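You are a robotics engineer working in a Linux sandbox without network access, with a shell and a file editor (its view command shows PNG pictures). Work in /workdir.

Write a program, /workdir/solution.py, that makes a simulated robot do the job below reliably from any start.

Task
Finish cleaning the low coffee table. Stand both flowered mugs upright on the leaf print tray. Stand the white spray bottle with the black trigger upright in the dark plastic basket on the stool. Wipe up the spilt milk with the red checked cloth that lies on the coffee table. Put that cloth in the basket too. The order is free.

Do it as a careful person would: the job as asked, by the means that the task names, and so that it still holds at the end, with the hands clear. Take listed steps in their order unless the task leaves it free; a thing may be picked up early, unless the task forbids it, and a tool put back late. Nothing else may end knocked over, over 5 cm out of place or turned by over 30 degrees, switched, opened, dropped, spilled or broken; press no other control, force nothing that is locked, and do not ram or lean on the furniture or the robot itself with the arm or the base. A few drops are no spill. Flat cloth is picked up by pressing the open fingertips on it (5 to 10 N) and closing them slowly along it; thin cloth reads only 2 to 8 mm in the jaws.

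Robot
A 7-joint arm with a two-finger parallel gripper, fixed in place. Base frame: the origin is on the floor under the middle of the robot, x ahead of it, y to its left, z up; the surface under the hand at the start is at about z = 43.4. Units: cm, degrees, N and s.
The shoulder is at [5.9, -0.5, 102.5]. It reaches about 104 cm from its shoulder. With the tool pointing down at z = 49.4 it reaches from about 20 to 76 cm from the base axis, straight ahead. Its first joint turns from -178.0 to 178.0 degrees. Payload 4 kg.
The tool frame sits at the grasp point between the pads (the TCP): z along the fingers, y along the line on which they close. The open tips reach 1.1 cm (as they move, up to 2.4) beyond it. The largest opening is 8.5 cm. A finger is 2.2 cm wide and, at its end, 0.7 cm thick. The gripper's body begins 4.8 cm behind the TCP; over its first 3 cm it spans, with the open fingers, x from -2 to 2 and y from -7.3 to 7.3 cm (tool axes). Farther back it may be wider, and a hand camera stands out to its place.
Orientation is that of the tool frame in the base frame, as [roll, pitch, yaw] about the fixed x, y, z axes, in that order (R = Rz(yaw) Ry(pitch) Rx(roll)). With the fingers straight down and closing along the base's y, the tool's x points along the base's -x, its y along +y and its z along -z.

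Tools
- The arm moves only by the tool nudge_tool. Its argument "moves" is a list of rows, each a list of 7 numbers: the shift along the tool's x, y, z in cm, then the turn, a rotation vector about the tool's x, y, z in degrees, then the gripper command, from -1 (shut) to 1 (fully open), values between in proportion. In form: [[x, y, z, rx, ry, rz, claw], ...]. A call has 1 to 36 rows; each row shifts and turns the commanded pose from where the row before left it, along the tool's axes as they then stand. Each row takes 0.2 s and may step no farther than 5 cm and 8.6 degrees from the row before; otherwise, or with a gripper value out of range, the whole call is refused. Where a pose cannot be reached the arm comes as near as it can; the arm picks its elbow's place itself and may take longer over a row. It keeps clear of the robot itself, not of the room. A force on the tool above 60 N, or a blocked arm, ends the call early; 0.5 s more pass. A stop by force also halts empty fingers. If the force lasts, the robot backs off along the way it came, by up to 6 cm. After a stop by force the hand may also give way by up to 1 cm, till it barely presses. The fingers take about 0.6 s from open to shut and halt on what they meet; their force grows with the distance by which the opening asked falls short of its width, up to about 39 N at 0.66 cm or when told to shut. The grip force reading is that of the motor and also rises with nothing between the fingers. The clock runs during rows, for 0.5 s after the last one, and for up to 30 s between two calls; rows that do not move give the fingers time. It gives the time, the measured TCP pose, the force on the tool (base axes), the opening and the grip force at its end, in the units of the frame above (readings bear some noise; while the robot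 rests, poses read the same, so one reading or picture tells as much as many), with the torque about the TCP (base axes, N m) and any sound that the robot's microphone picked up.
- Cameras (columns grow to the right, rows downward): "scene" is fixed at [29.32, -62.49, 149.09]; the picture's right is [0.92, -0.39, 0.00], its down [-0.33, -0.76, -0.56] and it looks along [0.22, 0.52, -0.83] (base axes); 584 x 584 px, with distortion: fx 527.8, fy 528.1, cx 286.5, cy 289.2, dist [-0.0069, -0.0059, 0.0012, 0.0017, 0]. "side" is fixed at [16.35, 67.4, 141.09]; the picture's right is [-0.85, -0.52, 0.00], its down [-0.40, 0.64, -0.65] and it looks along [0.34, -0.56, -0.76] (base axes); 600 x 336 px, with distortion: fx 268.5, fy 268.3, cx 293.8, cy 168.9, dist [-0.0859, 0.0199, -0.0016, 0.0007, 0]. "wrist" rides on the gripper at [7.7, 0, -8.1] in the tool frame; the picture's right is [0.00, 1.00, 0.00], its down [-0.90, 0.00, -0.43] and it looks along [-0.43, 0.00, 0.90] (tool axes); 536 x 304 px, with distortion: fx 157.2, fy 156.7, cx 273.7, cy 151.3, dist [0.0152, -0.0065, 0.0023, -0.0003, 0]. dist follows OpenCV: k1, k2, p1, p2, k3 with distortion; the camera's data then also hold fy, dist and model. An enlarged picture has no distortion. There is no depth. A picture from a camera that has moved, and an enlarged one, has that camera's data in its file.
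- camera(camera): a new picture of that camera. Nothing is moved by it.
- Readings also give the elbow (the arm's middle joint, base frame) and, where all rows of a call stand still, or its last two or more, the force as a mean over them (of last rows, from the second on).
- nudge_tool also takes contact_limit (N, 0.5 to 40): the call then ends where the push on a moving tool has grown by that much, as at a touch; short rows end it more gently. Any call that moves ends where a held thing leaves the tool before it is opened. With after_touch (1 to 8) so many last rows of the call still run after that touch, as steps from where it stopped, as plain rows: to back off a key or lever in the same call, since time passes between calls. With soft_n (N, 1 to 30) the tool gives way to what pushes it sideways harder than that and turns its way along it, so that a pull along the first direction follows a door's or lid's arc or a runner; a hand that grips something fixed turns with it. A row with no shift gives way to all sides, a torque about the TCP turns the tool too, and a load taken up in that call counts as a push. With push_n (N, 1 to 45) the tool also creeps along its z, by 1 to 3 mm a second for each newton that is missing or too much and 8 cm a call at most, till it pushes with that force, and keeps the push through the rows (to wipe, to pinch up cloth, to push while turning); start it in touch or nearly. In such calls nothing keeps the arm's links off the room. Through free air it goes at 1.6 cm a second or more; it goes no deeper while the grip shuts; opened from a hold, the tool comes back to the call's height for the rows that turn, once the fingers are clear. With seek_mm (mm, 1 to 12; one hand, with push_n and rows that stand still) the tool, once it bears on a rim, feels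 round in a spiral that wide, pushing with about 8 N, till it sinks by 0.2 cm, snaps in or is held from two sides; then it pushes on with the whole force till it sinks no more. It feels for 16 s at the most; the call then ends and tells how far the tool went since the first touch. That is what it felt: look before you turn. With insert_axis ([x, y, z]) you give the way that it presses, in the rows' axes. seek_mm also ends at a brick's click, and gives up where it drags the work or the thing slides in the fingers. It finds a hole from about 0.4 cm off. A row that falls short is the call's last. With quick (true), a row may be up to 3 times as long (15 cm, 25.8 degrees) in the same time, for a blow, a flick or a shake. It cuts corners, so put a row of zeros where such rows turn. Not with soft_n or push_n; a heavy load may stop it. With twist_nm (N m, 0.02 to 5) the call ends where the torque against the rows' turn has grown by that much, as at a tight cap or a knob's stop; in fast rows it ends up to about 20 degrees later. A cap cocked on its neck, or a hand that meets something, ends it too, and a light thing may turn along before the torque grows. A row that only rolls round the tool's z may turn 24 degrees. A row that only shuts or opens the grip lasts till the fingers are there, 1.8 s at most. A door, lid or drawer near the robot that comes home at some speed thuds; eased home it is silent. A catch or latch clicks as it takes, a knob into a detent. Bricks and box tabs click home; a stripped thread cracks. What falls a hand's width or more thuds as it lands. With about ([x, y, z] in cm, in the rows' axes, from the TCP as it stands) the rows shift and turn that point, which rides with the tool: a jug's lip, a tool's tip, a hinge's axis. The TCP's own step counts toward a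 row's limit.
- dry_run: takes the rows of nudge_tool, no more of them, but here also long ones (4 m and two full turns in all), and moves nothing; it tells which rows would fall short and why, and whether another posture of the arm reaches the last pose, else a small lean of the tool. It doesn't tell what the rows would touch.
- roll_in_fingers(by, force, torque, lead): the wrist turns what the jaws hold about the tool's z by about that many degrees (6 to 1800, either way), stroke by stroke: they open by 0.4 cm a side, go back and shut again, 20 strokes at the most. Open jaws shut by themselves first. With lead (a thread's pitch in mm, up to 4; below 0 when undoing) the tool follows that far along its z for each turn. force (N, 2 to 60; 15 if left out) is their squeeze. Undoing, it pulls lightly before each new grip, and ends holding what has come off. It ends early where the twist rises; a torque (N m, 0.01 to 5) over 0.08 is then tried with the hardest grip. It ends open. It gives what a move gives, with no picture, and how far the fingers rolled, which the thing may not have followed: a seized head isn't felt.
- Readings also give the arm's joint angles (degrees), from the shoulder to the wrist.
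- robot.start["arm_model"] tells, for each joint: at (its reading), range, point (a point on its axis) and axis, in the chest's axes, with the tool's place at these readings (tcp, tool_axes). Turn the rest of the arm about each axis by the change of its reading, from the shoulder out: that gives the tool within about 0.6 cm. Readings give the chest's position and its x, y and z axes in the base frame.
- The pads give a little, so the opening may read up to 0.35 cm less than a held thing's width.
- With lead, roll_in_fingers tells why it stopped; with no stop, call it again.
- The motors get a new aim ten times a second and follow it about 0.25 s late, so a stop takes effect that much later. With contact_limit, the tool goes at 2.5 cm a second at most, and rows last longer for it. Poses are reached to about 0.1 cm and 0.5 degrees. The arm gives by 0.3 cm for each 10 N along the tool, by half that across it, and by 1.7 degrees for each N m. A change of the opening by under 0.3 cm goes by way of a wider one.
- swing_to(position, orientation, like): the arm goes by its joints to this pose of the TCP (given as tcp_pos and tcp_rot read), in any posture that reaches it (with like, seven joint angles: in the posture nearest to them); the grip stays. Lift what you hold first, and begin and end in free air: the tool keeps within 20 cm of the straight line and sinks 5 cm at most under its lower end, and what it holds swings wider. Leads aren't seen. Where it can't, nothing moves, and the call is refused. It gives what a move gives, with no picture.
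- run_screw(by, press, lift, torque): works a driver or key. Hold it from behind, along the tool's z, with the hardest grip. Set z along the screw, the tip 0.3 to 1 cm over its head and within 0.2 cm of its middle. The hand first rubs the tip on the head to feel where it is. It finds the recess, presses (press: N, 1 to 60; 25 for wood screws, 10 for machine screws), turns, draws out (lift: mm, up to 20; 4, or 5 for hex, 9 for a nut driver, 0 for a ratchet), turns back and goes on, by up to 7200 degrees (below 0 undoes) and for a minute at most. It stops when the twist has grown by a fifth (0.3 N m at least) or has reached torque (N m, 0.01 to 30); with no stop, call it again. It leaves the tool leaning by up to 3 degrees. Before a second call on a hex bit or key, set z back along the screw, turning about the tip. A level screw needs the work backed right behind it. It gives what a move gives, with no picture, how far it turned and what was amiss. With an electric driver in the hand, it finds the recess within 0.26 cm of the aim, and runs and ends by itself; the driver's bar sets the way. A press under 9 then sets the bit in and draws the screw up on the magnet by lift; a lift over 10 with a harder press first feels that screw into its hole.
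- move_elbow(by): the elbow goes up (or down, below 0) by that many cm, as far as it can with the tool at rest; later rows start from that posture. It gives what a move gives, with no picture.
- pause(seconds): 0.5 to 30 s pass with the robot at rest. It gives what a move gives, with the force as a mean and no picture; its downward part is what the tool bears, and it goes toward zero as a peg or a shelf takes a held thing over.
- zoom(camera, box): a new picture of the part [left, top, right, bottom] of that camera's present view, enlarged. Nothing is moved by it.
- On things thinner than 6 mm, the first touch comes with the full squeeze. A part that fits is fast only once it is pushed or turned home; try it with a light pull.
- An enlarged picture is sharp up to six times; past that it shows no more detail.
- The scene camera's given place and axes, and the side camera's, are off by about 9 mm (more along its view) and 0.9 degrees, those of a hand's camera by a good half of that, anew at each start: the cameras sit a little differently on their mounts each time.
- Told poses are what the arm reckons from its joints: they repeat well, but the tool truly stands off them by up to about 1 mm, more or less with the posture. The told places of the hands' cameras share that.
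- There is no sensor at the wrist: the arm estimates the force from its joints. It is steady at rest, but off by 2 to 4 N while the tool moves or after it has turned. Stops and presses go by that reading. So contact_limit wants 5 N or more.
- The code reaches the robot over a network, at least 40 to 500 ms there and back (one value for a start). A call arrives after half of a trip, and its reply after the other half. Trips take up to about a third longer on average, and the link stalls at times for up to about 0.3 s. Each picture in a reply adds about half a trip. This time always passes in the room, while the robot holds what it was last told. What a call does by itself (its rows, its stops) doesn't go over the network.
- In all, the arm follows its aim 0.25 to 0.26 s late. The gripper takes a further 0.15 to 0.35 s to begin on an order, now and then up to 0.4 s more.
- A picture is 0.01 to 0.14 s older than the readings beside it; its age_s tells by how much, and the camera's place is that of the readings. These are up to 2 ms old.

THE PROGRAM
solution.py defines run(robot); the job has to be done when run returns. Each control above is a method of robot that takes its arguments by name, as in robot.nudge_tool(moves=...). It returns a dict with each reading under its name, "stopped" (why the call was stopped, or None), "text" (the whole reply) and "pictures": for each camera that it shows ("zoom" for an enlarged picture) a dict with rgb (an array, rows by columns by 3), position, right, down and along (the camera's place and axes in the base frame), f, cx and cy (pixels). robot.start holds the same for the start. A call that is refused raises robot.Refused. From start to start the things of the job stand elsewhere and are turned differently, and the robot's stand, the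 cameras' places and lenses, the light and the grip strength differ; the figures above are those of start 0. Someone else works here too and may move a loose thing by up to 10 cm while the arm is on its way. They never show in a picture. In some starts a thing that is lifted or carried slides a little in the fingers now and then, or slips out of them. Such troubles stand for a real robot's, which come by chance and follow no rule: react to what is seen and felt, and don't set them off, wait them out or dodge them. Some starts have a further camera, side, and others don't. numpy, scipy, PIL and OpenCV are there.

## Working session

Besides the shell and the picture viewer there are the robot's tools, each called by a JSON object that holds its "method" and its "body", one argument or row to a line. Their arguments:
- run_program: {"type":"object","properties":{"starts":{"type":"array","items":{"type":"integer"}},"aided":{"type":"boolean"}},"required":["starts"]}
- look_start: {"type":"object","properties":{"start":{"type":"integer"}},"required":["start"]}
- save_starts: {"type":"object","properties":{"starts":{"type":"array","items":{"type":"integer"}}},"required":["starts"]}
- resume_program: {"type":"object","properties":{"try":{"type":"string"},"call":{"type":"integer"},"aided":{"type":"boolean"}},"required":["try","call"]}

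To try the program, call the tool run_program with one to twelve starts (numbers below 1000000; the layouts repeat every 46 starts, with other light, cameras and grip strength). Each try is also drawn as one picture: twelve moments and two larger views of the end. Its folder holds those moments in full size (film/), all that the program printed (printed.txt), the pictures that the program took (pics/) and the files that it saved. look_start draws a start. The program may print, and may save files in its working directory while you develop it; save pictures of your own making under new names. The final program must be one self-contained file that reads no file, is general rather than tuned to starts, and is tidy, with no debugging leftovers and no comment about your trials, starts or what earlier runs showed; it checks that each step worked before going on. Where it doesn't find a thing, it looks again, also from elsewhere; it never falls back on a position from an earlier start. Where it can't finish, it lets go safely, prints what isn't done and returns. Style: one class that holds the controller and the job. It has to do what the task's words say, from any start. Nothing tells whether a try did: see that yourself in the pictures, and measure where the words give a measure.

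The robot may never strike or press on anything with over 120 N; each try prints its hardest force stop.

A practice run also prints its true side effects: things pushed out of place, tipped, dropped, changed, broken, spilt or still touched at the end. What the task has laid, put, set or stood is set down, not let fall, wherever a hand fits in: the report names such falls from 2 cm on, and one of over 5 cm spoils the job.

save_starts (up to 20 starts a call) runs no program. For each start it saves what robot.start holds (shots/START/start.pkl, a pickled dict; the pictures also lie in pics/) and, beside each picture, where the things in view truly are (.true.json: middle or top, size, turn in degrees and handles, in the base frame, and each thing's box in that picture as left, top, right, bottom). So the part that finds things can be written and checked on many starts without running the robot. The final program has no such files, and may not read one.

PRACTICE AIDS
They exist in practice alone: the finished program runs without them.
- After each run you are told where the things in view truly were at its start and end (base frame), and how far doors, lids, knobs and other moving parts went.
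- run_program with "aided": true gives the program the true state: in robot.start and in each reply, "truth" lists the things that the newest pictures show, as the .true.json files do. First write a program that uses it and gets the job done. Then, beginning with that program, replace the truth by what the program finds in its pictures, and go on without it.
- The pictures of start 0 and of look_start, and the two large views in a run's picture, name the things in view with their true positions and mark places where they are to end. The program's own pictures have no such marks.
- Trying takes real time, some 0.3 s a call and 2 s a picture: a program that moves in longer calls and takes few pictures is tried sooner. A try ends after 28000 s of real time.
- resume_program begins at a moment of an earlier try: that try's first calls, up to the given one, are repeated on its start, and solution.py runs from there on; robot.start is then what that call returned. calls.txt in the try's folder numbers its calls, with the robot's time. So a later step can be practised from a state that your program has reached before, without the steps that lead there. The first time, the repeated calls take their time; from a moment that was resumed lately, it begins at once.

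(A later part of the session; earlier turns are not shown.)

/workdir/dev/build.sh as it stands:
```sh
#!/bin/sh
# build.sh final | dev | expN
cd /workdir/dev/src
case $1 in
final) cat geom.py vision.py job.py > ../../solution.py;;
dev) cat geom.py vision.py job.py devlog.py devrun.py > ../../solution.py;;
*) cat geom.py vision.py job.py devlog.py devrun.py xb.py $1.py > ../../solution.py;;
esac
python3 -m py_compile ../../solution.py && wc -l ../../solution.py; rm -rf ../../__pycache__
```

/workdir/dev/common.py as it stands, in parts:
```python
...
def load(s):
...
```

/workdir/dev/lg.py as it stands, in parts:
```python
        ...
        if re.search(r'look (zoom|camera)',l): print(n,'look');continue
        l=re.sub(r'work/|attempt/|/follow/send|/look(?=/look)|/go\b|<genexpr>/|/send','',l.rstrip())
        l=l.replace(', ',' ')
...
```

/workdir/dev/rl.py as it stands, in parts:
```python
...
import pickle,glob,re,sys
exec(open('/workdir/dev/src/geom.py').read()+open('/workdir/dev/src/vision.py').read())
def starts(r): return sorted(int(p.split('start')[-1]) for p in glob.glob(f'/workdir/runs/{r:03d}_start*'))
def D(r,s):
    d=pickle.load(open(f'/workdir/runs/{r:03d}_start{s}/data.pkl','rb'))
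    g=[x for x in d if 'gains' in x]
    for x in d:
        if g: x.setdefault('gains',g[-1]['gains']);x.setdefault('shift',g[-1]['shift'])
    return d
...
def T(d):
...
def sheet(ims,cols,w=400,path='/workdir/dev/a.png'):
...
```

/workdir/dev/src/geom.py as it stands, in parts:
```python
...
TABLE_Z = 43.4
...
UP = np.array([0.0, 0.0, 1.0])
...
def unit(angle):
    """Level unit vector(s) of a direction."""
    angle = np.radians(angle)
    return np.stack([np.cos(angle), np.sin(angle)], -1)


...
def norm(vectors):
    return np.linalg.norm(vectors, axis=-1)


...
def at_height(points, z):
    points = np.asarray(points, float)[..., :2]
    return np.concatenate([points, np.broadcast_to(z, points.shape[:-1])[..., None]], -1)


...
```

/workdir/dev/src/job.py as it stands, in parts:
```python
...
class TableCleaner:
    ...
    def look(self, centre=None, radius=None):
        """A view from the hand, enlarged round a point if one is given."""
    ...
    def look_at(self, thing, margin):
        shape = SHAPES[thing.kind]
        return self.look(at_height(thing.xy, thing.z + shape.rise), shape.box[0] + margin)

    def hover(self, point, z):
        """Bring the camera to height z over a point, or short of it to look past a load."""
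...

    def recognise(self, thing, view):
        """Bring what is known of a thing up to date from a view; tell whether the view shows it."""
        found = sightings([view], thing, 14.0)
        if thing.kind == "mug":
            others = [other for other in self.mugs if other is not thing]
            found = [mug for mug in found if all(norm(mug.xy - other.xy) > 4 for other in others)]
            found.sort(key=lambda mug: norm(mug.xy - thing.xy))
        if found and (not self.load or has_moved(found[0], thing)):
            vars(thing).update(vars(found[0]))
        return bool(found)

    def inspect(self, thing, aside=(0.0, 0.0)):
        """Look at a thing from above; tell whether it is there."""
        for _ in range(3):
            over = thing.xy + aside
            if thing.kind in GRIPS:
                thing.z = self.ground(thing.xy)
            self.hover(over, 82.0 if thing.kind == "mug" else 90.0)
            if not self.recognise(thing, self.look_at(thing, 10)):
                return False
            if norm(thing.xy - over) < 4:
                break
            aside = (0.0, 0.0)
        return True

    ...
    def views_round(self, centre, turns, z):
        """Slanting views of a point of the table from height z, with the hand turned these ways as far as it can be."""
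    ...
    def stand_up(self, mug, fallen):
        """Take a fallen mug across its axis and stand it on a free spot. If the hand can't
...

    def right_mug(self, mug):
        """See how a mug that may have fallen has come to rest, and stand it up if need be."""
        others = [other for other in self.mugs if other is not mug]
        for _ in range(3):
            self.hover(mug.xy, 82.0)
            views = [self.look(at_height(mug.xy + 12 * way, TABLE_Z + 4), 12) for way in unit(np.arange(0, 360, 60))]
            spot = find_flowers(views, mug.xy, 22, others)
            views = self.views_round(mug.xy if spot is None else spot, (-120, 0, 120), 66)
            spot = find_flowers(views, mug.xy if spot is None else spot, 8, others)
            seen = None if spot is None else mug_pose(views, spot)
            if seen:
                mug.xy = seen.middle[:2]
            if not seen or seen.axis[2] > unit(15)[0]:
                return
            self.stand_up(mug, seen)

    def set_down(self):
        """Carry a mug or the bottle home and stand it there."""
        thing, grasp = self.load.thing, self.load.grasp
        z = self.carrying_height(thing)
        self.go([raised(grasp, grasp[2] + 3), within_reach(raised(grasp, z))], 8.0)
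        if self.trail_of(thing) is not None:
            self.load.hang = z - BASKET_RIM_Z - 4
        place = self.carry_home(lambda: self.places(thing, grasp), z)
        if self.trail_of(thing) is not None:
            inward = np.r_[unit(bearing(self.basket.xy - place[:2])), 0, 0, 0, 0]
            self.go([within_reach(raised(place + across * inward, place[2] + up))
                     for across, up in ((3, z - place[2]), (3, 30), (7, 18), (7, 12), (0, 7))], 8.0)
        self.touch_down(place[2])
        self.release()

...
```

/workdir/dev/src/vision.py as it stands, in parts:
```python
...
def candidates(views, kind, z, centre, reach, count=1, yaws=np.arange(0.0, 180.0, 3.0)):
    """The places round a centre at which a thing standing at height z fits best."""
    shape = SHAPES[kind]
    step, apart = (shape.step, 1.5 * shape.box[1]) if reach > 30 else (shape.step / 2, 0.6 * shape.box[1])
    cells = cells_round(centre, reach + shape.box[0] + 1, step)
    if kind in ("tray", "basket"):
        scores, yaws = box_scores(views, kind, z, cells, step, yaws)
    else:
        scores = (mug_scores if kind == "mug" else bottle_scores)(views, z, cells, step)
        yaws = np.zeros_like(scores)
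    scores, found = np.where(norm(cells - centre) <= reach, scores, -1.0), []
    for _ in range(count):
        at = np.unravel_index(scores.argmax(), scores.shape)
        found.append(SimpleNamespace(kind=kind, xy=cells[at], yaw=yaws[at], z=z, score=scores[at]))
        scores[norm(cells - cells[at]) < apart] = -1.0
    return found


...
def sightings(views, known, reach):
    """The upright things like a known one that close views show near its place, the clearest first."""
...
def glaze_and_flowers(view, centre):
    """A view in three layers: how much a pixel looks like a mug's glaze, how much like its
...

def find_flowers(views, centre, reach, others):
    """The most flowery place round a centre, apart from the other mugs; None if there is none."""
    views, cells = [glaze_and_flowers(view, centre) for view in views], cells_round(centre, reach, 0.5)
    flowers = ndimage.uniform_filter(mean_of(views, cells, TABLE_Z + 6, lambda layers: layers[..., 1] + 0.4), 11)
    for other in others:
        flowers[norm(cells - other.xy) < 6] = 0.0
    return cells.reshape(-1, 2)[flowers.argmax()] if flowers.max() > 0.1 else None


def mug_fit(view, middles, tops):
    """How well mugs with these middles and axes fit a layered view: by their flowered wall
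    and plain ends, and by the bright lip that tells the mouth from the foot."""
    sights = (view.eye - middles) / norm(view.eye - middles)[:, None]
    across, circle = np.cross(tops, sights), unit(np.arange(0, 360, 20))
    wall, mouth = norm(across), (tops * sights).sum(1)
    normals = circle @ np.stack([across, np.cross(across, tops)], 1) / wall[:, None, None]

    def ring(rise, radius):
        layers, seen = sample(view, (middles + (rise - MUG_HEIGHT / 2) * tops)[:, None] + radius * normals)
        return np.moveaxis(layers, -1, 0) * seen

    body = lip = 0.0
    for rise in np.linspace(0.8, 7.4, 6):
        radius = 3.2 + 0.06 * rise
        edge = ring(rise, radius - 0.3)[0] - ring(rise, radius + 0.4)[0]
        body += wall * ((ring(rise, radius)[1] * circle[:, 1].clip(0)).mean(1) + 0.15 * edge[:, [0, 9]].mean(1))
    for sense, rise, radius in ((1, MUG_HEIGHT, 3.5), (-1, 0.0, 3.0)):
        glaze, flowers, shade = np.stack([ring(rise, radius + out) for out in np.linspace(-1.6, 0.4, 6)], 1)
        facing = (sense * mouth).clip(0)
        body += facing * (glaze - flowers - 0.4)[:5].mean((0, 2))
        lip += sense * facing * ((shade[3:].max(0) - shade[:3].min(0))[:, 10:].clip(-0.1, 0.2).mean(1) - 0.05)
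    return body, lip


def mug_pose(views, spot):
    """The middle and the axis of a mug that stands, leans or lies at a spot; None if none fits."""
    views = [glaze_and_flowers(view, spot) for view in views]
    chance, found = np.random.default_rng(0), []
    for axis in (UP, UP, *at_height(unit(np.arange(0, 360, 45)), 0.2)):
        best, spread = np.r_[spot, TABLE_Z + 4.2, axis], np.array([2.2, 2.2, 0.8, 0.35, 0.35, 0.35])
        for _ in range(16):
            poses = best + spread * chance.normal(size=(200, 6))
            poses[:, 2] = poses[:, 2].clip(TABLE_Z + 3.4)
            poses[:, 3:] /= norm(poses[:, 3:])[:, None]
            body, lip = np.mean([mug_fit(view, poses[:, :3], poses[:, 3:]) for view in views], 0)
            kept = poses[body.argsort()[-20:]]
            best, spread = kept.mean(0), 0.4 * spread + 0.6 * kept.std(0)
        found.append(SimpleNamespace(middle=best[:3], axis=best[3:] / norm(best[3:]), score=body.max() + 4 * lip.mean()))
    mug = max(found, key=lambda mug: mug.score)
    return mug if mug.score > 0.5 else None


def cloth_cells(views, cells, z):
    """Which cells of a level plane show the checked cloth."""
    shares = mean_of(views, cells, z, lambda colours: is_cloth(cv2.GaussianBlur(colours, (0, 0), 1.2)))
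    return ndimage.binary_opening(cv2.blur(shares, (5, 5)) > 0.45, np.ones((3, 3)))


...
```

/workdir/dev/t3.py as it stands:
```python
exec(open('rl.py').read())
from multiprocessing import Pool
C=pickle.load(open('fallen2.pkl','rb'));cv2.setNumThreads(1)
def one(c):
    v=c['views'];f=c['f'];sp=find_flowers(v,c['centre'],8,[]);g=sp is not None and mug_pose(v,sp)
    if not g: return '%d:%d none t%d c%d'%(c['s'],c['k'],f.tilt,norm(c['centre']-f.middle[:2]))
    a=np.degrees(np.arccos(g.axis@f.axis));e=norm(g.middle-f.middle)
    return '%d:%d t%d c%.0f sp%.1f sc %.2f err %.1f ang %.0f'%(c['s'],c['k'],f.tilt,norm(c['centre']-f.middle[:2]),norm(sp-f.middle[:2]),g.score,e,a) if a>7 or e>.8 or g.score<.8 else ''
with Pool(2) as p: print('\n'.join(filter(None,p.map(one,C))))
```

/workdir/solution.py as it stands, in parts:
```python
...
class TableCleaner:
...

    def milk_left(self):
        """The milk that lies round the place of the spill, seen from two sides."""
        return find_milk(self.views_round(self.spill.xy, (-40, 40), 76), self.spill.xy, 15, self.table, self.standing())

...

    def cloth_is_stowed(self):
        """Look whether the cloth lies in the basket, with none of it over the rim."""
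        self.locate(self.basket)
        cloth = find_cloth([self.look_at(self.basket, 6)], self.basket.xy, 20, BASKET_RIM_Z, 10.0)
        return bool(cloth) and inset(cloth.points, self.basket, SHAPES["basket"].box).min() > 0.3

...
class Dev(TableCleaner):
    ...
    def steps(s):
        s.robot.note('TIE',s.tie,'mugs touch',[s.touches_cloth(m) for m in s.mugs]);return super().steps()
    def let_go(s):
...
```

View /workdir/dev/a.png

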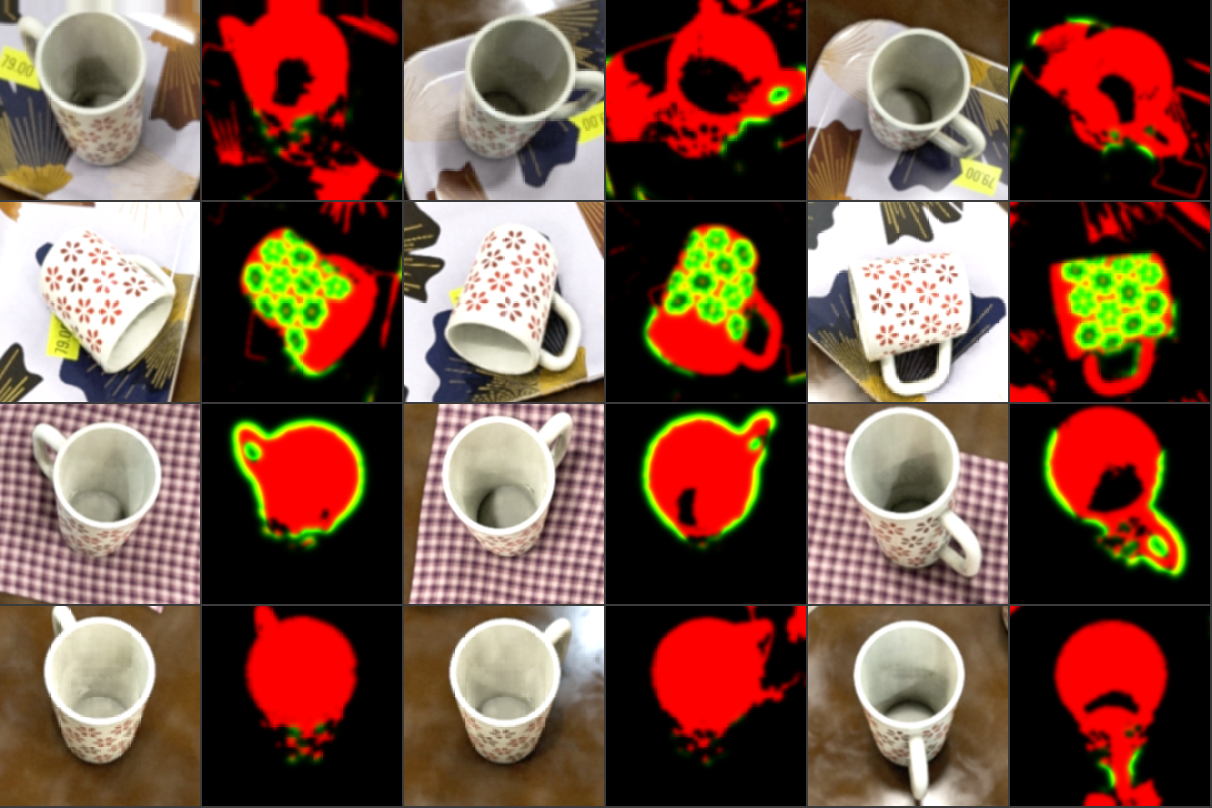

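```bash
cd /workdir/dev; cat > t5.py <<'E'
exec(open('rl.py').read())
C=pickle.load(open('fallen2.pkl','rb'));o=[]
for c in C:
    f=c['f'];k=SimpleNamespace(kind='mug',xy=c['centre'],yaw=0,z=TABLE_Z)
    S=[m for m in sightings(c['views'],k,14) if norm(m.xy-f.middle[:2])<6]
    if bool(S)!=(f.tilt<10): print(c['s'],c['k'],f.tilt,norm(c['centre']-f.middle[:2]).round(),[(m.score,m.support) for m in S])
    o+=['%.2f/%.2f'%(m.score,m.support) for m in S[:1]]
    if (c['s'],c['k']) in((27,67),(4,0),(17,0),(11,1),(18,2)):
        L=[glaze_and_flowers(v,f.middle) for v in c['views']]
        for sg in(1,-1): print(c['s'],sg,[np.round(mug_fit(v,f.middle[None],sg*f.axis[None]),3).ravel().tolist() for v in L])
print(*o)
E
python3 t5.py
```

```text
4 1 [[0.688, 0.013], [0.767, 0.003], [0.879, 0.005]]
4 -1 [[0.635, -0.012], [0.642, -0.004], [0.785, -0.006]]
11 1 [[0.821, -0.017], [0.89, 0.028], [0.745, 0.039]]
11 -1 [[0.862, 0.016], [0.756, -0.031], [0.584, -0.073]]
17 1 [[0.484, 0.066], [0.781, -0.006], [0.898, 0.033]]
17 -1 [[0.407, 0.0], [0.771, 0.004], [0.725, -0.01]]
18 1 [[1.08, 0.061], [0.882, 0.011], [1.298, -0.01]]
18 -1 [[0.977, 0.039], [0.932, 0.01], [1.105, 0.01]]
16 67 0 3.0 []
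27 1 [[1.101, -0.035], [0.93, -0.019], [1.189, -0.019]]
27 -1 [[0.915, 0.02], [0.785, 0.015], [0.991, 0.022]]
0.91/0.91 0.96/0.90 0.95/0.89 0.98/0.84 0.85/0.86 0.97/0.99 0.96/0.98 0.94/0.94 0.98/0.99 0.97/0.92 0.98/0.95 0.96/0.96 0.96/0.95 0.97/0.94 0.79/0.74 0.80/0.67
```

```bash
cd /workdir/dev; cat > t6.py <<'E'
exec(open('rl.py').read())
src=open('src/vision.py').read();src=src[src.index('def mug_pose'):src.index('def cloth_cells')]
exec(src.replace("score=body.max() + 4 * lip.mean()","score=body.max(),lip=lip.mean()").replace("return mug if mug.score > 0.5 else None","return found"))
from multiprocessing import Pool
C=[c for c in pickle.load(open('fallen2.pkl','rb')) if c['f'].tilt>10];cv2.setNumThreads(1)
def one(c):
    v=c['views'];f=c['f'];F=mug_pose(v,find_flowers(v,c['centre'],8,[]))
    return [max([g.score+K*g.lip for g in F if g.axis@f.axis>.97],default=0)-max([g.score+K*g.lip for g in F if g.axis@f.axis<.9],default=0) for K in(0,1,2)]+[max(g.score for g in F)]
with Pool(2) as p: M=np.array(p.map(one,C))
print(np.sort(M,0)[:7].T.round(2))
E
python3 t6.py
```

```text
[[-0.01  0.04  0.05  0.05  0.06  0.06  0.06]
 [ 0.01  0.02  0.06  0.07  0.08  0.09  0.09]
 [-0.04  0.05  0.07  0.07  0.09  0.1   0.1 ]
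 [ 0.52  0.63  0.73  0.74  0.74  0.76  0.77]]
```

```bash
cd /workdir/dev; python3 - <<'E'
def rep(a,b):
    global s
    assert s.count(a)==1,(s.count(a),a);s=s.replace(a,b)
def between(a,b,new):
    global s
    i=s.index(a);j=s.index(b,i);s=s[:i]+new+s[j:]
p='src/vision.py';s=open(p).read()
rep("body.max() + 4 * lip.mean()","body.max() + lip.mean()")
rep(".mean(1) - 0.05)",".mean(1) - 0.03)")
rep("mug.score > 0.5 else","mug.score > 0.45 else")
rep("(UP, UP, *at_height","(UP, *at_height")
rep("a mug that stands, leans or lies","a mug that leans or lies")
open(p,'w').write(s)
p='src/job.py';s=open(p).read()
rep('''    def recognise(self, thing, view):
        """Bring what is known of a thing up to date from a view; tell whether the view shows it."""
        found = sightings([view], thing, 14.0)''','''    def recognise(self, thing, views):
        """Bring what is known of a thing up to date from views; tell whether they show it upright."""
        found = sightings(views, thing, 14.0)''')
rep("self.recognise(thing, self.look_at(thing, 10))","self.recognise(thing, [self.look_at(thing, 10)])")
between("    def right_mug(","    def set_down(",'''    def right_mug(self, mug):
        """See how a mug that may have fallen has come to rest, and stand it up if need be."""
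        others = [other for other in self.mugs if other is not mug]
        for _ in range(3):
            self.hover(mug.xy, 82.0)
            views = [self.look(at_height(mug.xy + 12 * way, TABLE_Z + 4), 12) for way in unit(np.arange(0, 360, 60))]
            if not self.recognise(mug, views):
                mug.xy = most_flowers(views, mug.xy, 22, others)
            views = self.views_round(mug.xy, (-120, 0, 120), 66)
            fallen = not self.recognise(mug, views) and mug_pose(views, most_flowers(views, mug.xy, 8, others))
            if not fallen or fallen.axis[2] > unit(10)[0]:
                return
            mug.xy = fallen.middle[:2]
            self.stand_up(mug, fallen)

''')
open(p,'w').write(s)
p='src/vision.py';s=open(p).read()
rep('''def find_flowers(views, centre, reach, others):
    """The most flowery place round a centre, apart from the other mugs; None if there is none."""''','''def most_flowers(views, centre, reach, others):
    """The most flowery place round a centre, apart from the other mugs; the centre if there is none."""''')
rep("if flowers.max() > 0.1 else None","if flowers.max() > 0.1 else centre")
open(p,'w').write(s)
E
sed -i 's/find_flowers/most_flowers/' t3.py t6.py; sh build.sh dev
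```

```text
1491 ../../solution.py
```

{"method": "run_program", "body": {
  "starts": [1,9,14,28,50,58,61,62,63,64,68,78]
}}

```text
start 1: the program ran to its end; ended at 325 s after 195 calls; force stops 0; side effects: none; picture: runs/031_start1/film.png
truly, at the start (base frame, cm): flowered mug middle [67.3, -17.5, 47.7], turned -119.0 degrees; leaf print tray top [34.0, -20.8, 43.7], turned -87.0 degrees; flowered mug middle [75.0, 3.1, 47.7], turned -157.0 degrees; spray bottle middle [26.2, 20.0, 52.0], turned 90.0 degrees; plastic basket top [47.8, 50.1, 45.3], turned 92.0 degrees; checked cloth middle [52.8, 15.2, 43.5], its own corners [[66.2, 1.5, 43.5], [66.6, 27.5, 43.5], [40.3, 28.3, 43.5], [39.9, 2.2, 43.5]], 100% lying open; plastic basket middle [47.8, 50.1, 50.7], turned 92.0 degrees; leaf print tray middle [34.0, -20.8, 44.2], turned -87.0 degrees
truly, at the end (base frame, cm): flowered mug middle [32.4, -27.3, 48.0], turned -172.0 degrees; leaf print tray top [34.0, -20.8, 43.7], turned -87.0 degrees; flowered mug middle [32.1, -13.6, 48.0], turned 152.0 degrees; spray bottle middle [42.9, 50.2, 53.9], turned 54.0 degrees; plastic basket top [47.8, 50.1, 45.3], turned 92.0 degrees; checked cloth middle [53.4, 50.2, 47.5], its own corners [[51.2, 57.7, 45.4], [56.1, 52.5, 45.4], [48.2, 48.1, 45.9], [49.6, 48.0, 45.6]], 18% lying open; plastic basket middle [47.8, 50.1, 50.7], turned 92.0 degrees; leaf print tray middle [34.0, -20.8, 44.2], turned -87.0 degrees
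truly, parts that move: black spray nozzle turns from 0 (shut) to 90 (open) degrees: 90 at the start, 90 to 90 on the way, 90 at the end; black spray trigger turns from 0 (shut) to 22 (open) degrees: -0 at the start, -0 to -0 on the way, -0 at the end

start 9: the program ran to its end; ended at 321 s after 203 calls; force stops 0; side effects: none; picture: runs/031_start9/film.png
truly, at the start (base frame, cm): flowered mug middle [54.7, 38.3, 47.7], turned 98.0 degrees; leaf print tray top [76.2, 23.2, 43.7], turned 95.0 degrees; flowered mug middle [49.3, 13.9, 47.7], turned 7.0 degrees; spray bottle middle [81.3, -10.0, 52.0], turned -90.0 degrees; plastic basket top [62.2, -40.1, 45.3], turned -89.0 degrees; checked cloth middle [57.2, -5.1, 43.5], its own corners [[43.7, 8.5, 43.5], [43.4, -17.5, 43.5], [69.7, -18.2, 43.5], [69.7, 7.5, 44.9]], 100% lying open; plastic basket middle [62.2, -40.1, 50.7], turned -89.0 degrees
truly, at the end (base frame, cm): flowered mug middle [76.9, 30.6, 48.0], turned 48.0 degrees; leaf print tray top [76.2, 23.2, 43.7], turned 95.0 degrees; flowered mug middle [78.5, 17.0, 48.0], turned 3.0 degrees; spray bottle middle [57.7, -40.5, 53.9], turned -39.0 degrees; plastic basket top [62.7, -40.2, 45.3], turned -89.0 degrees; checked cloth middle [67.9, -41.6, 48.1], its own corners [[71.1, -38.4, 45.5], [68.1, -38.6, 45.4], [63.6, -44.1, 45.4], [71.2, -45.6, 45.5]], 17% lying open; plastic basket middle [62.7, -40.2, 50.7], turned -89.0 degrees; leaf print tray middle [76.2, 23.2, 44.2], turned 95.0 degrees
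truly, parts that move: black spray nozzle turns from 0 (shut) to 90 (open) degrees: 90 at the start, 90 to 90 on the way, 90 at the end; black spray trigger turns from 0 (shut) to 22 (open) degrees: -0 at the start, -0 to -0 on the way, -0 at the end

start 14: the program ran to its end; ended at 425 s after 218 calls; force stops 0; side effects: none; picture: runs/031_start14/film.png
truly, at the start (base frame, cm): flowered mug middle [46.7, 59.7, 47.7], turned 107.0 degrees; leaf print tray top [63.3, 19.8, 43.7], turned 85.0 degrees; flowered mug middle [44.2, 35.3, 47.7], turned 165.0 degrees; spray bottle middle [76.3, -5.0, 52.0], turned -90.0 degrees; plastic basket top [58.1, -32.8, 45.3], turned -97.0 degrees; checked cloth middle [52.2, -0.1, 43.7], its own corners [[39.2, 13.5, 43.5], [38.5, -12.4, 43.5], [64.8, -13.0, 43.5], [64.8, 12.5, 43.8]], 100% lying open; plastic basket middle [58.1, -32.8, 50.7], turned -97.0 degrees; spray head middle [76.3, -4.2, 54.6], turned -90.0 degrees; black spray nozzle middle [76.3, 0.9, 64.0], turned to 90.0 degrees (shut 0.0, open 90.0); black spray trigger middle [76.3, -0.2, 60.6], turned to -0.0 degrees (shut 0.0, open 22.0)
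truly, at the end (base frame, cm): flowered mug middle [65.2, 27.2, 48.0], turned 43.0 degrees; leaf print tray top [63.3, 19.8, 43.7], turned 85.0 degrees; flowered mug middle [60.8, 12.7, 48.0], turned -170.0 degrees; spray bottle middle [52.7, -32.6, 53.9], turned -34.0 degrees; plastic basket top [58.1, -32.8, 45.3], turned -97.0 degrees; checked cloth middle [61.7, -33.3, 47.7], its own corners [[58.2, -30.1, 45.5], [60.7, -25.4, 46.8], [66.6, -35.3, 45.4], [64.6, -36.6, 45.4]], 19% lying open; plastic basket middle [58.1, -32.8, 50.7], turned -97.0 degrees; leaf print tray middle [63.3, 19.8, 44.2], turned 85.0 degrees; black spray nozzle middle [47.8, -29.2, 65.9], turned to 90.0 degrees (shut 0.0, open 90.0); black spray trigger middle [48.7, -29.9, 62.5], turned to -0.0 degrees (shut 0.0, open 22.0)
truly, parts that move: black spray nozzle turns from 0 (shut) to 90 (open) degrees: 90 at the start, 90 to 90 on the way, 90 at the end; black spray trigger turns from 0 (shut) to 22 (open) degrees: -0 at the start, -0 to -0 on the way, -0 at the end

start 28: the program ran to its end; ended at 390 s after 247 calls; force stops 0; side effects: none; picture: runs/031_start28/film.png
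truly, at the start (base frame, cm): flowered mug middle [45.9, 28.4, 47.7], turned -168.0 degrees; leaf print tray top [73.1, 30.7, 43.7], turned 82.0 degrees; flowered mug middle [53.9, 12.3, 47.7], turned -93.0 degrees; spray bottle middle [72.0, -10.8, 52.0], turned -90.0 degrees; plastic basket top [58.7, -45.1, 45.3], turned 67.0 degrees; checked cloth middle [52.1, -10.2, 43.5], its own corners [[38.8, 3.5, 43.5], [38.4, -22.5, 43.5], [64.7, -23.3, 43.5], [65.1, 2.8, 43.5]], 100% lying open; plastic basket middle [58.7, -45.1, 50.7], turned 67.0 degrees; black spray nozzle middle [72.0, -4.9, 64.0], turned to 90.0 degrees (shut 0.0, open 90.0); black spray trigger middle [72.0, -6.0, 60.6], turned to -0.0 degrees (shut 0.0, open 22.0); spray head middle [72.0, -10.0, 54.6], turned -90.0 degrees; leaf print tray middle [73.1, 30.7, 44.2], turned 82.0 degrees
truly, at the end (base frame, cm): flowered mug middle [70.4, 23.8, 48.0], turned -160.0 degrees; leaf print tray top [73.1, 30.7, 43.7], turned 82.0 degrees; flowered mug middle [72.9, 37.1, 48.0], turned 169.0 degrees; spray bottle middle [54.1, -43.3, 53.9], turned -42.0 degrees; plastic basket top [58.7, -45.1, 45.3], turned 67.0 degrees; checked cloth middle [63.6, -47.2, 48.2], its own corners [[64.5, -40.9, 45.4], [59.7, -44.3, 45.4], [61.8, -49.5, 45.9], [65.9, -52.3, 45.4]], 16% lying open; plastic basket middle [58.7, -45.1, 50.7], turned 67.0 degrees; leaf print tray middle [73.1, 30.7, 44.2], turned 82.0 degrees
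truly, parts that move: black spray nozzle turns from 0 (shut) to 90 (open) degrees: 90 at the start, 90 to 90 on the way, 90 at the end; black spray trigger turns from 0 (shut) to 22 (open) degrees: -0 at the start, -0 to -0 on the way, -0 at the end
mug onto the tray: the mug slipped out of the fingers

start 50: the program ran to its end; ended at 374 s after 220 calls; force stops 0; side effects: none; picture: runs/031_start50/film.png
truly, at the start (base frame, cm): flowered mug middle [74.1, 18.8, 47.7], turned -126.0 degrees; leaf print tray top [58.9, -9.1, 43.7], turned 130.0 degrees; flowered mug middle [61.1, 37.8, 47.7], turned -78.0 degrees; spray bottle middle [20.4, 26.2, 52.0], turned 135.0 degrees; plastic basket top [0.1, 72.5, 45.3], turned 48.0 degrees; checked cloth middle [26.7, 48.1, 43.5], its own corners [[45.8, 47.9, 43.5], [27.6, 66.5, 43.5], [8.5, 48.5, 43.5], [26.7, 29.8, 43.5]], 100% lying open; plastic basket middle [0.1, 72.5, 50.7], turned 48.0 degrees; spray head middle [21.0, 25.7, 54.6], turned 135.0 degrees; black spray nozzle middle [24.6, 22.0, 64.0], turned to 90.0 degrees (shut 0.0, open 90.0); black spray trigger middle [23.8, 22.8, 60.6], turned to -0.0 degrees (shut 0.0, open 22.0)
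truly, at the end (base frame, cm): flowered mug middle [52.8, -4.3, 48.0], turned 176.0 degrees; leaf print tray top [58.9, -9.1, 43.7], turned 130.0 degrees; flowered mug middle [61.5, -15.2, 48.0], turned -135.0 degrees; spray bottle middle [3.7, 69.5, 53.9], turned 92.0 degrees; checked cloth middle [-2.3, 77.8, 47.7], its own corners [[-4.1, 81.0, 45.4], [1.8, 79.8, 45.4], [-3.5, 77.3, 46.3], [-7.8, 74.5, 45.7]], 16% lying open; plastic basket middle [0.1, 72.5, 50.7], turned 48.0 degrees; leaf print tray middle [58.9, -9.1, 44.2], turned 130.0 degrees
truly, parts that move: black spray nozzle turns from 0 (shut) to 90 (open) degrees: 90 at the start, 90 to 90 on the way, 90 at the end; black spray trigger turns from 0 (shut) to 22 (open) degrees: -0 at the start, -0 to -0 on the way, -0 at the end
mug onto the tray: something is in the way under the hand

start 58: the program ran to its end; ended at 407 s after 197 calls; force stops 0; side effects: none; picture: runs/031_start58/film.png
truly, at the start (base frame, cm): flowered mug middle [52.7, 66.4, 47.7], turned 113.0 degrees; leaf print tray top [75.6, 41.7, 43.7], turned 100.0 degrees; flowered mug middle [43.0, 32.4, 47.7], turned 23.0 degrees; spray bottle middle [85.8, 5.0, 52.0], turned -90.0 degrees; plastic basket top [68.5, -28.5, 45.3], turned 9.0 degrees; checked cloth middle [62.2, 9.8, 43.5], its own corners [[48.8, 23.5, 43.5], [48.4, -2.5, 43.5], [74.7, -3.3, 43.5], [75.1, 22.8, 43.5]], 100% lying open; plastic basket middle [68.5, -28.5, 50.7], turned 9.0 degrees
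truly, at the end (base frame, cm): flowered mug middle [75.9, 49.1, 48.0], turned 44.0 degrees; leaf print tray top [75.6, 41.7, 43.7], turned 100.0 degrees; flowered mug middle [78.3, 35.4, 48.0], turned 1.0 degrees; spray bottle middle [69.8, -33.8, 53.9], turned 152.0 degrees; checked cloth middle [67.7, -23.3, 47.4], its own corners [[64.0, -22.8, 45.7], [62.1, -20.9, 45.5], [71.0, -25.6, 45.4], [71.6, -27.1, 45.4]], 17% lying open; plastic basket middle [68.5, -28.5, 50.7], turned 9.0 degrees; leaf print tray middle [75.6, 41.7, 44.2], turned 100.0 degrees
truly, parts that move: black spray nozzle turns from 0 (shut) to 90 (open) degrees: 90 at the start, 90 to 90 on the way, 90 at the end; black spray trigger turns from 0 (shut) to 22 (open) degrees: -0 at the start, -0 to -0 on the way, -0 at the end

start 61: the program ran to its end; ended at 305 s after 191 calls; force stops 0; side effects: none; picture: runs/031_start61/film.png
truly, at the start (base frame, cm): flowered mug middle [1.2, -77.1, 47.7], turned -101.0 degrees; leaf print tray top [19.2, -51.3, 43.7], turned -139.0 degrees; flowered mug middle [49.9, -64.0, 47.7], turned -149.0 degrees; spray bottle middle [31.2, -22.5, 52.0], turned 45.0 degrees; plastic basket top [76.6, 3.2, 45.3], turned 25.0 degrees; checked cloth middle [55.2, -26.7, 43.5], its own corners [[55.0, -45.8, 43.5], [73.6, -27.6, 43.5], [55.6, -8.5, 43.5], [36.9, -26.7, 43.5]], 100% lying open; plastic basket middle [76.6, 3.2, 50.7], turned 25.0 degrees; spray head middle [30.7, -23.0, 54.6], turned 45.0 degrees; black spray nozzle middle [27.1, -26.7, 64.0], turned to 90.0 degrees (shut 0.0, open 90.0); black spray trigger middle [27.9, -25.9, 60.6], turned to -0.0 degrees (shut 0.0, open 22.0)
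truly, at the end (base frame, cm): flowered mug middle [14.6, -57.2, 48.0], turned -81.0 degrees; leaf print tray top [19.2, -51.3, 43.7], turned -139.0 degrees; flowered mug middle [22.7, -46.0, 48.0], turned 130.0 degrees; spray bottle middle [74.6, 7.7, 53.9], turned 6.0 degrees; plastic basket top [76.6, 3.2, 45.3], turned 25.0 degrees; checked cloth middle [79.6, -1.7, 47.6], its own corners [[78.9, 6.6, 45.4], [81.3, 0.0, 45.4], [79.0, -4.8, 45.4], [75.2, -5.2, 45.8]], 16% lying open; plastic basket middle [76.6, 3.2, 50.7], turned 25.0 degrees; leaf print tray middle [19.2, -51.3, 44.2], turned -139.0 degrees
truly, parts that move: black spray nozzle turns from 0 (shut) to 90 (open) degrees: 90 at the start, 90 to 90 on the way, 90 at the end; black spray trigger turns from 0 (shut) to 22 (open) degrees: -0 at the start, -0 to -0 on the way, -0 at the end

start 62: the program ran to its end; ended at 375 s after 221 calls; force stops 0; side effects: none; picture: runs/031_start62/film.png
truly, at the start (base frame, cm): flowered mug middle [39.2, 59.2, 47.7], turned 88.0 degrees; leaf print tray top [68.9, 42.3, 43.7], turned -70.0 degrees; flowered mug middle [55.4, 13.2, 47.7], turned 14.0 degrees; spray bottle middle [77.0, -1.0, 52.0], turned -90.0 degrees; plastic basket top [62.2, -40.1, 45.3], turned -88.0 degrees; checked cloth middle [57.1, -5.2, 43.5], its own corners [[43.8, 8.5, 43.5], [43.4, -17.5, 43.5], [69.7, -18.2, 43.5], [70.1, 7.8, 43.5]], 100% lying open; plastic basket middle [62.2, -40.1, 50.7], turned -88.0 degrees; black spray nozzle middle [77.0, 4.9, 64.0], turned to 90.0 degrees (shut 0.0, open 90.0); spray head middle [77.0, -0.2, 54.6], turned -90.0 degrees; black spray trigger middle [77.0, 3.8, 60.6], turned to -0.0 degrees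 (shut 0.0, open 22.0)
truly, at the end (base frame, cm): flowered mug middle [72.9, 37.1, 48.0], turned 20.0 degrees; leaf print tray top [68.9, 42.3, 43.7], turned -70.0 degrees; flowered mug middle [67.7, 49.8, 48.0], turned 58.0 degrees; spray bottle middle [57.3, -40.3, 53.9], turned -38.0 degrees; plastic basket top [62.2, -40.1, 45.3], turned -88.0 degrees; checked cloth middle [67.4, -39.5, 47.9], its own corners [[64.0, -37.8, 46.0], [63.3, -40.5, 45.4], [69.2, -42.2, 45.4], [71.1, -40.0, 45.5]], 15% lying open; plastic basket middle [62.2, -40.1, 50.7], turned -88.0 degrees; leaf print tray middle [68.9, 42.3, 44.2], turned -70.0 degrees
truly, parts that move: black spray nozzle turns from 0 (shut) to 90 (open) degrees: 90 at the start, 90 to 90 on the way, 90 at the end; black spray trigger turns from 0 (shut) to 22 (open) degrees: -0 at the start, -0 to -0 on the way, -0 at the end

start 63: the program ran to its end; ended at 317 s after 190 calls; force stops 0; side effects: none; picture: runs/031_start63/film.png
truly, at the start (base frame, cm): flowered mug middle [86.8, 6.1, 47.7], turned 46.0 degrees; leaf print tray top [54.9, -7.6, 43.7], turned -144.0 degrees; flowered mug middle [59.3, 37.8, 47.7], turned -178.0 degrees; spray bottle middle [25.7, 20.9, 52.0], turned 135.0 degrees; plastic basket top [9.1, 62.9, 45.3], turned 45.0 degrees; checked cloth middle [33.7, 41.0, 43.5], its own corners [[52.8, 40.8, 43.5], [34.7, 59.5, 43.5], [15.6, 41.4, 43.5], [33.7, 22.7, 43.5]], 100% lying open; plastic basket middle [9.1, 62.9, 50.7], turned 45.0 degrees; spray head middle [26.3, 20.4, 54.6], turned 135.0 degrees; black spray nozzle middle [29.9, 16.7, 64.0], turned to 90.0 degrees (shut 0.0, open 90.0); black spray trigger middle [29.1, 17.5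, 60.6], turned to -0.0 degrees (shut 0.0, open 22.0)
truly, at the end (base frame, cm): flowered mug middle [61.8, -3.2, 48.0], turned 22.0 degrees; leaf print tray top [54.9, -7.6, 43.7], turned -144.0 degrees; flowered mug middle [48.1, -10.8, 48.0], turned 166.0 degrees; spray bottle middle [12.5, 59.6, 53.9], turned 83.0 degrees; plastic basket top [9.1, 62.9, 45.3], turned 45.0 degrees; checked cloth middle [5.7, 66.0, 47.7], its own corners [[4.3, 70.0, 45.4], [2.1, 65.4, 45.4], [5.0, 60.1, 45.4], [7.9, 62.7, 45.4]], 17% lying open; plastic basket middle [9.1, 62.9, 50.7], turned 45.0 degrees; leaf print tray middle [54.9, -7.6, 44.2], turned -144.0 degrees
truly, parts that move: black spray nozzle turns from 0 (shut) to 90 (open) degrees: 90 at the start, 90 to 90 on the way, 90 at the end; black spray trigger turns from 0 (shut) to 22 (open) degrees: -0 at the start, -0 to -0 on the way, -0 at the end

start 64: the program ran to its end; ended at 350 s after 224 calls; force stops 0; side effects: none; picture: runs/031_start64/film.png
truly, at the start (base frame, cm): flowered mug middle [54.5, 53.0, 47.7], turned -59.0 degrees; leaf print tray top [79.0, 33.4, 43.7], turned -90.0 degrees; flowered mug middle [60.9, 23.7, 47.7], turned 52.0 degrees; spray bottle middle [82.0, 3.4, 52.0], turned -90.0 degrees; plastic basket top [69.3, -32.3, 45.3], turned 161.0 degrees; checked cloth middle [62.2, 4.8, 43.5], its own corners [[48.8, 18.5, 43.5], [48.4, -7.5, 43.5], [74.7, -8.2, 43.5], [74.5, 17.2, 45.8]], 100% lying open; plastic basket middle [69.3, -32.3, 50.7], turned 161.0 degrees
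truly, at the end (base frame, cm): flowered mug middle [77.7, 26.0, 48.0], turned -133.0 degrees; leaf print tray top [79.0, 33.4, 43.7], turned -90.0 degrees; flowered mug middle [80.5, 40.7, 48.0], turned 28.0 degrees; spray bottle middle [67.9, -37.3, 53.9], turned 149.0 degrees; plastic basket top [69.3, -32.3, 45.3], turned 161.0 degrees; checked cloth middle [70.9, -27.9, 48.1], its own corners [[68.1, -24.2, 45.4], [67.5, -28.5, 46.4], [73.6, -32.9, 45.4], [75.9, -28.8, 45.6]], 19% lying open; plastic basket middle [69.3, -32.3, 50.7], turned 161.0 degrees; leaf print tray middle [79.0, 33.4, 44.2], turned -90.0 degrees
truly, parts that move: black spray nozzle turns from 0 (shut) to 90 (open) degrees: 90 at the start, 90 to 90 on the way, 90 at the end; black spray trigger turns from 0 (shut) to 22 (open) degrees: -0 at the start, -0 to -0 on the way, -0 at the end

start 68: the program ran to its end; ended at 403 s after 223 calls; force stops 0; side effects: none; picture: runs/031_start68/film.png
truly, at the start (base frame, cm): flowered mug middle [8.9, 74.0, 47.7], turned -153.0 degrees; leaf print tray top [46.4, 70.0, 43.7], turned 121.0 degrees; flowered mug middle [31.5, 53.7, 47.7], turned 32.0 degrees; spray bottle middle [64.9, 50.8, 52.0], turned -45.0 degrees; plastic basket top [78.3, 22.0, 45.3], turned -24.0 degrees; checked cloth middle [51.3, 43.9, 43.7], its own corners [[32.3, 44.2, 43.5], [50.4, 25.5, 43.5], [69.3, 43.9, 43.5], [51.2, 61.6, 43.8]], 100% lying open; plastic basket middle [78.3, 22.0, 50.7], turned -24.0 degrees
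truly, at the end (base frame, cm): flowered mug middle [48.4, 63.6, 48.0], turned -138.0 degrees; leaf print tray top [46.4, 70.0, 43.7], turned 121.0 degrees; flowered mug middle [43.9, 77.1, 48.0], turned 64.0 degrees; spray bottle middle [76.7, 17.4, 54.0], turned -156.0 degrees; plastic basket top [78.3, 22.0, 45.3], turned -24.0 degrees; checked cloth middle [78.1, 26.8, 46.9], its own corners [[80.4, 23.2, 45.4], [74.0, 23.6, 45.4], [71.7, 15.7, 45.4], [87.6, 27.4, 45.4]], 24% lying open; plastic basket middle [78.3, 22.0, 50.7], turned -24.0 degrees; spray head middle [77.5, 17.7, 56.5], turned -156.0 degrees; black spray nozzle middle [82.3, 19.7, 66.0], turned to 90.0 degrees (shut 0.0, open 90.0); black spray trigger middle [81.2, 19.2, 62.6], turned to -0.0 degrees (shut 0.0, open 22.0)
truly, parts that move: black spray nozzle turns from 0 (shut) to 90 (open) degrees: 90 at the start, 90 to 90 on the way, 90 at the end; black spray trigger turns from 0 (shut) to 22 (open) degrees: -0 at the start, -0 to -0 on the way, -0 at the end

start 78: the program ran to its end; ended at 431 s after 247 calls; force stops 0; side effects: none; picture: runs/031_start78/film.png
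truly, at the start (base frame, cm): flowered mug middle [44.2, 64.2, 47.7], turned -119.0 degrees; leaf print tray top [71.1, 47.3, 43.7], turned 73.0 degrees; flowered mug middle [48.6, 28.4, 47.7], turned -93.0 degrees; spray bottle middle [78.5, 5.0, 52.0], turned -90.0 degrees; plastic basket top [67.2, -25.1, 45.3], turned -89.0 degrees; checked cloth middle [62.4, 9.7, 43.6], its own corners [[49.1, 23.3, 43.5], [48.7, -2.5, 43.5], [75.0, -2.8, 43.5], [75.4, 22.4, 43.5]], 100% lying open; plastic basket middle [67.2, -25.1, 50.7], turned -89.0 degrees
truly, at the end (base frame, cm): flowered mug middle [67.7, 40.3, 48.0], turned -147.0 degrees; leaf print tray top [71.1, 47.3, 43.7], turned 73.0 degrees; flowered mug middle [71.8, 53.3, 48.0], turned -163.0 degrees; spray bottle middle [62.1, -25.7, 54.0], turned 146.0 degrees; plastic basket top [67.2, -25.1, 45.3], turned -89.0 degrees; checked cloth middle [70.6, -23.4, 46.8], its own corners [[66.9, -25.4, 45.4], [65.4, -20.2, 45.4], [59.9, -19.5, 45.4], [71.4, -29.1, 45.4]], 23% lying open; plastic basket middle [67.2, -25.1, 50.7], turned -89.0 degrees; spray head middle [62.6, -26.2, 56.6], turned 146.0 degrees; black spray nozzle middle [66.6, -29.1, 66.2], turned to 90.0 degrees (shut 0.0, open 90.0); black spray trigger middle [65.7, -28.5, 62.8], turned to -0.0 degrees (shut 0.0, open 22.0)
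truly, parts that move: black spray nozzle turns from 0 (shut) to 90 (open) degrees: 90 at the start, 90 to 90 on the way, 90 at the end; black spray trigger turns from 0 (shut) to 22 (open) degrees: -0 at the start, -0 to -0 on the way, -0 at the end
bottle into the basket: the bottle slipped out of the fingers
```

```bash
cd /workdir/dev; cp ../solution.py sol_031.py; grep -B7 TROUBLE ../runs/031_start50/log.txt | sed 's#work/attempt/##; s#/follow/send##' | cut -c1-260; for s in 1 9 14 28 50 58 61 62 63 64 68 78; do echo $s $(grep -E "MILK|TOUCH|TIE" ../runs/031_start$s/log.txt | sed 's/ *# //; s/TOUCH//; s/mugs touch//'); done
cat > t7.py <<'E'
exec(open('rl.py').read())
r=int(sys.argv[1]);ims=[]
for s in starts(r):
    d=D(r,s);a=[x for x in d if 'milk_left' in x['tag']][-1];b=[x for x in d if 'cloth_is_stowed' in x['tag']][-1]
    for x in(a,b):
        im=np.uint8(255*(x['pic']['rgb']/255)**.7);h,w=im.shape[:2];k=250/w;im=cv2.resize(im,None,fx=k,fy=k,interpolation=cv2.INTER_AREA)[:170];cv2.putText(im,str(s),(3,14),0,.5,(255,255,0),1);ims.append(im)
sheet(ims,6,250)
E
python3 t7.py 31
```

```text
112 put_away/set_down/carry_home/best_of/best_of/can_follow dry_run {} every row is in reach
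   # best 0.7 of 0.7 [ 62.6 -13.9  49.4  26.3   0.    0. ]
113 put_away/set_down/carry_home/travel/go 21  t 188.8 [62.7, -13.91, 61.83] [-179.8, 0.0, 26.3] F [0.6, 1.3, -2.3] w 7.4 37.8 j [-12, 69, 4, 74, -6, 38, 45] 
114 put_away/set_down/carry_home/glance/glance/look_at/look/look zoom {'camera': 'wrist', 'box': [93, 0, 366, 226]} 
   # GLANCE tray True sup 0.89 shift 0.17 turn -0.2 g -0.00 
115 put_away/set_down/touch_down/touch_down/feel_way/<genexpr> 18 {'contact_limit': 12} t 193.5 [62.78, -13.87, 53.78] [-179.9, -0.1, 26.3] F [-0.1, -1.5, -0.3] w 7.4 37.3 j [-12, 78, 3, 68, -6, 34, 44] stopped in row 18: the force on the tool changed by as mu
116 put_away/set_down/touch_down/touch_down/feel_way/<genexpr> 2 {'contact_limit': 12} t 194.8 [62.7, -13.93, 53.75] [-179.8, 0.0, 26.3] F [0.3, 0.4, -1.8] w 7.4 37.4 j [-12, 78, 3, 68, -6, 34, 44] stopped in row 2: the force on the tool changed by as much as 
   # TROUBLE something is in the way under the hand
1 TIE None [False, False] bottle -0.01 mug 0.04 mug -0.04 MILK 58.52 0.26 cloth 0.19 MILK 0.0
9 TIE None [False, False] bottle 0.17 mug -0.04 mug 0.04 MILK 57.69 0.27 cloth 0.04 MILK 0.0
14 TIE None [False, False] bottle 2.81 mug -0.06 mug 0.1 MILK 60.16 0.27 cloth 0.1 MILK 0.0
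28 TIE None [False, False] bottle 0.04 mug -0.06 mug 0.03 MILK 57.42 0.25 cloth -0.04 MILK 0.0
50 TIE None [False, False] bottle -0.02 mug -0.13 mug 4.01 mug 0.01 MILK 58.57 0.23 cloth 0.12 MILK 0.0
58 TIE None [False, False] bottle -0.03 mug 0.06 mug -0.0 MILK 60.05 0.22 cloth 0.06 MILK 0.0
61 TIE None [False, False] bottle 0.01 mug -0.01 mug 0.03 MILK 59.92 0.25 cloth 0.16 MILK 0.0
62 TIE None [False, True] bottle -0.05 mug 0.07 mug -0.04 mug 0.03 MILK 59.47 0.27 cloth -0.06 MILK 0.0
63 TIE None [False, False] bottle 0.02 mug -0.04 mug -0.01 MILK 60.73 0.26 cloth 0.15 MILK 0.0
64 TIE None [False, True] bottle 0.06 mug 0.06 mug -0.02 mug -0.04 MILK 59.71 0.27 cloth 0.02 MILK 0.0
68 TIE -287.4384634131543 [False, False] mug -0.03 mug -0.02 MILK 61.45 0.22 cloth -0.23 MILK 0.0 bottle 0.23
78 TIE 74.30168676391841 [False, True] mug -0.05 mug 0.02 mug 0.05 MILK 59.87 0.25 cloth -0.28 MILK 0.0 bottle 0.19
```

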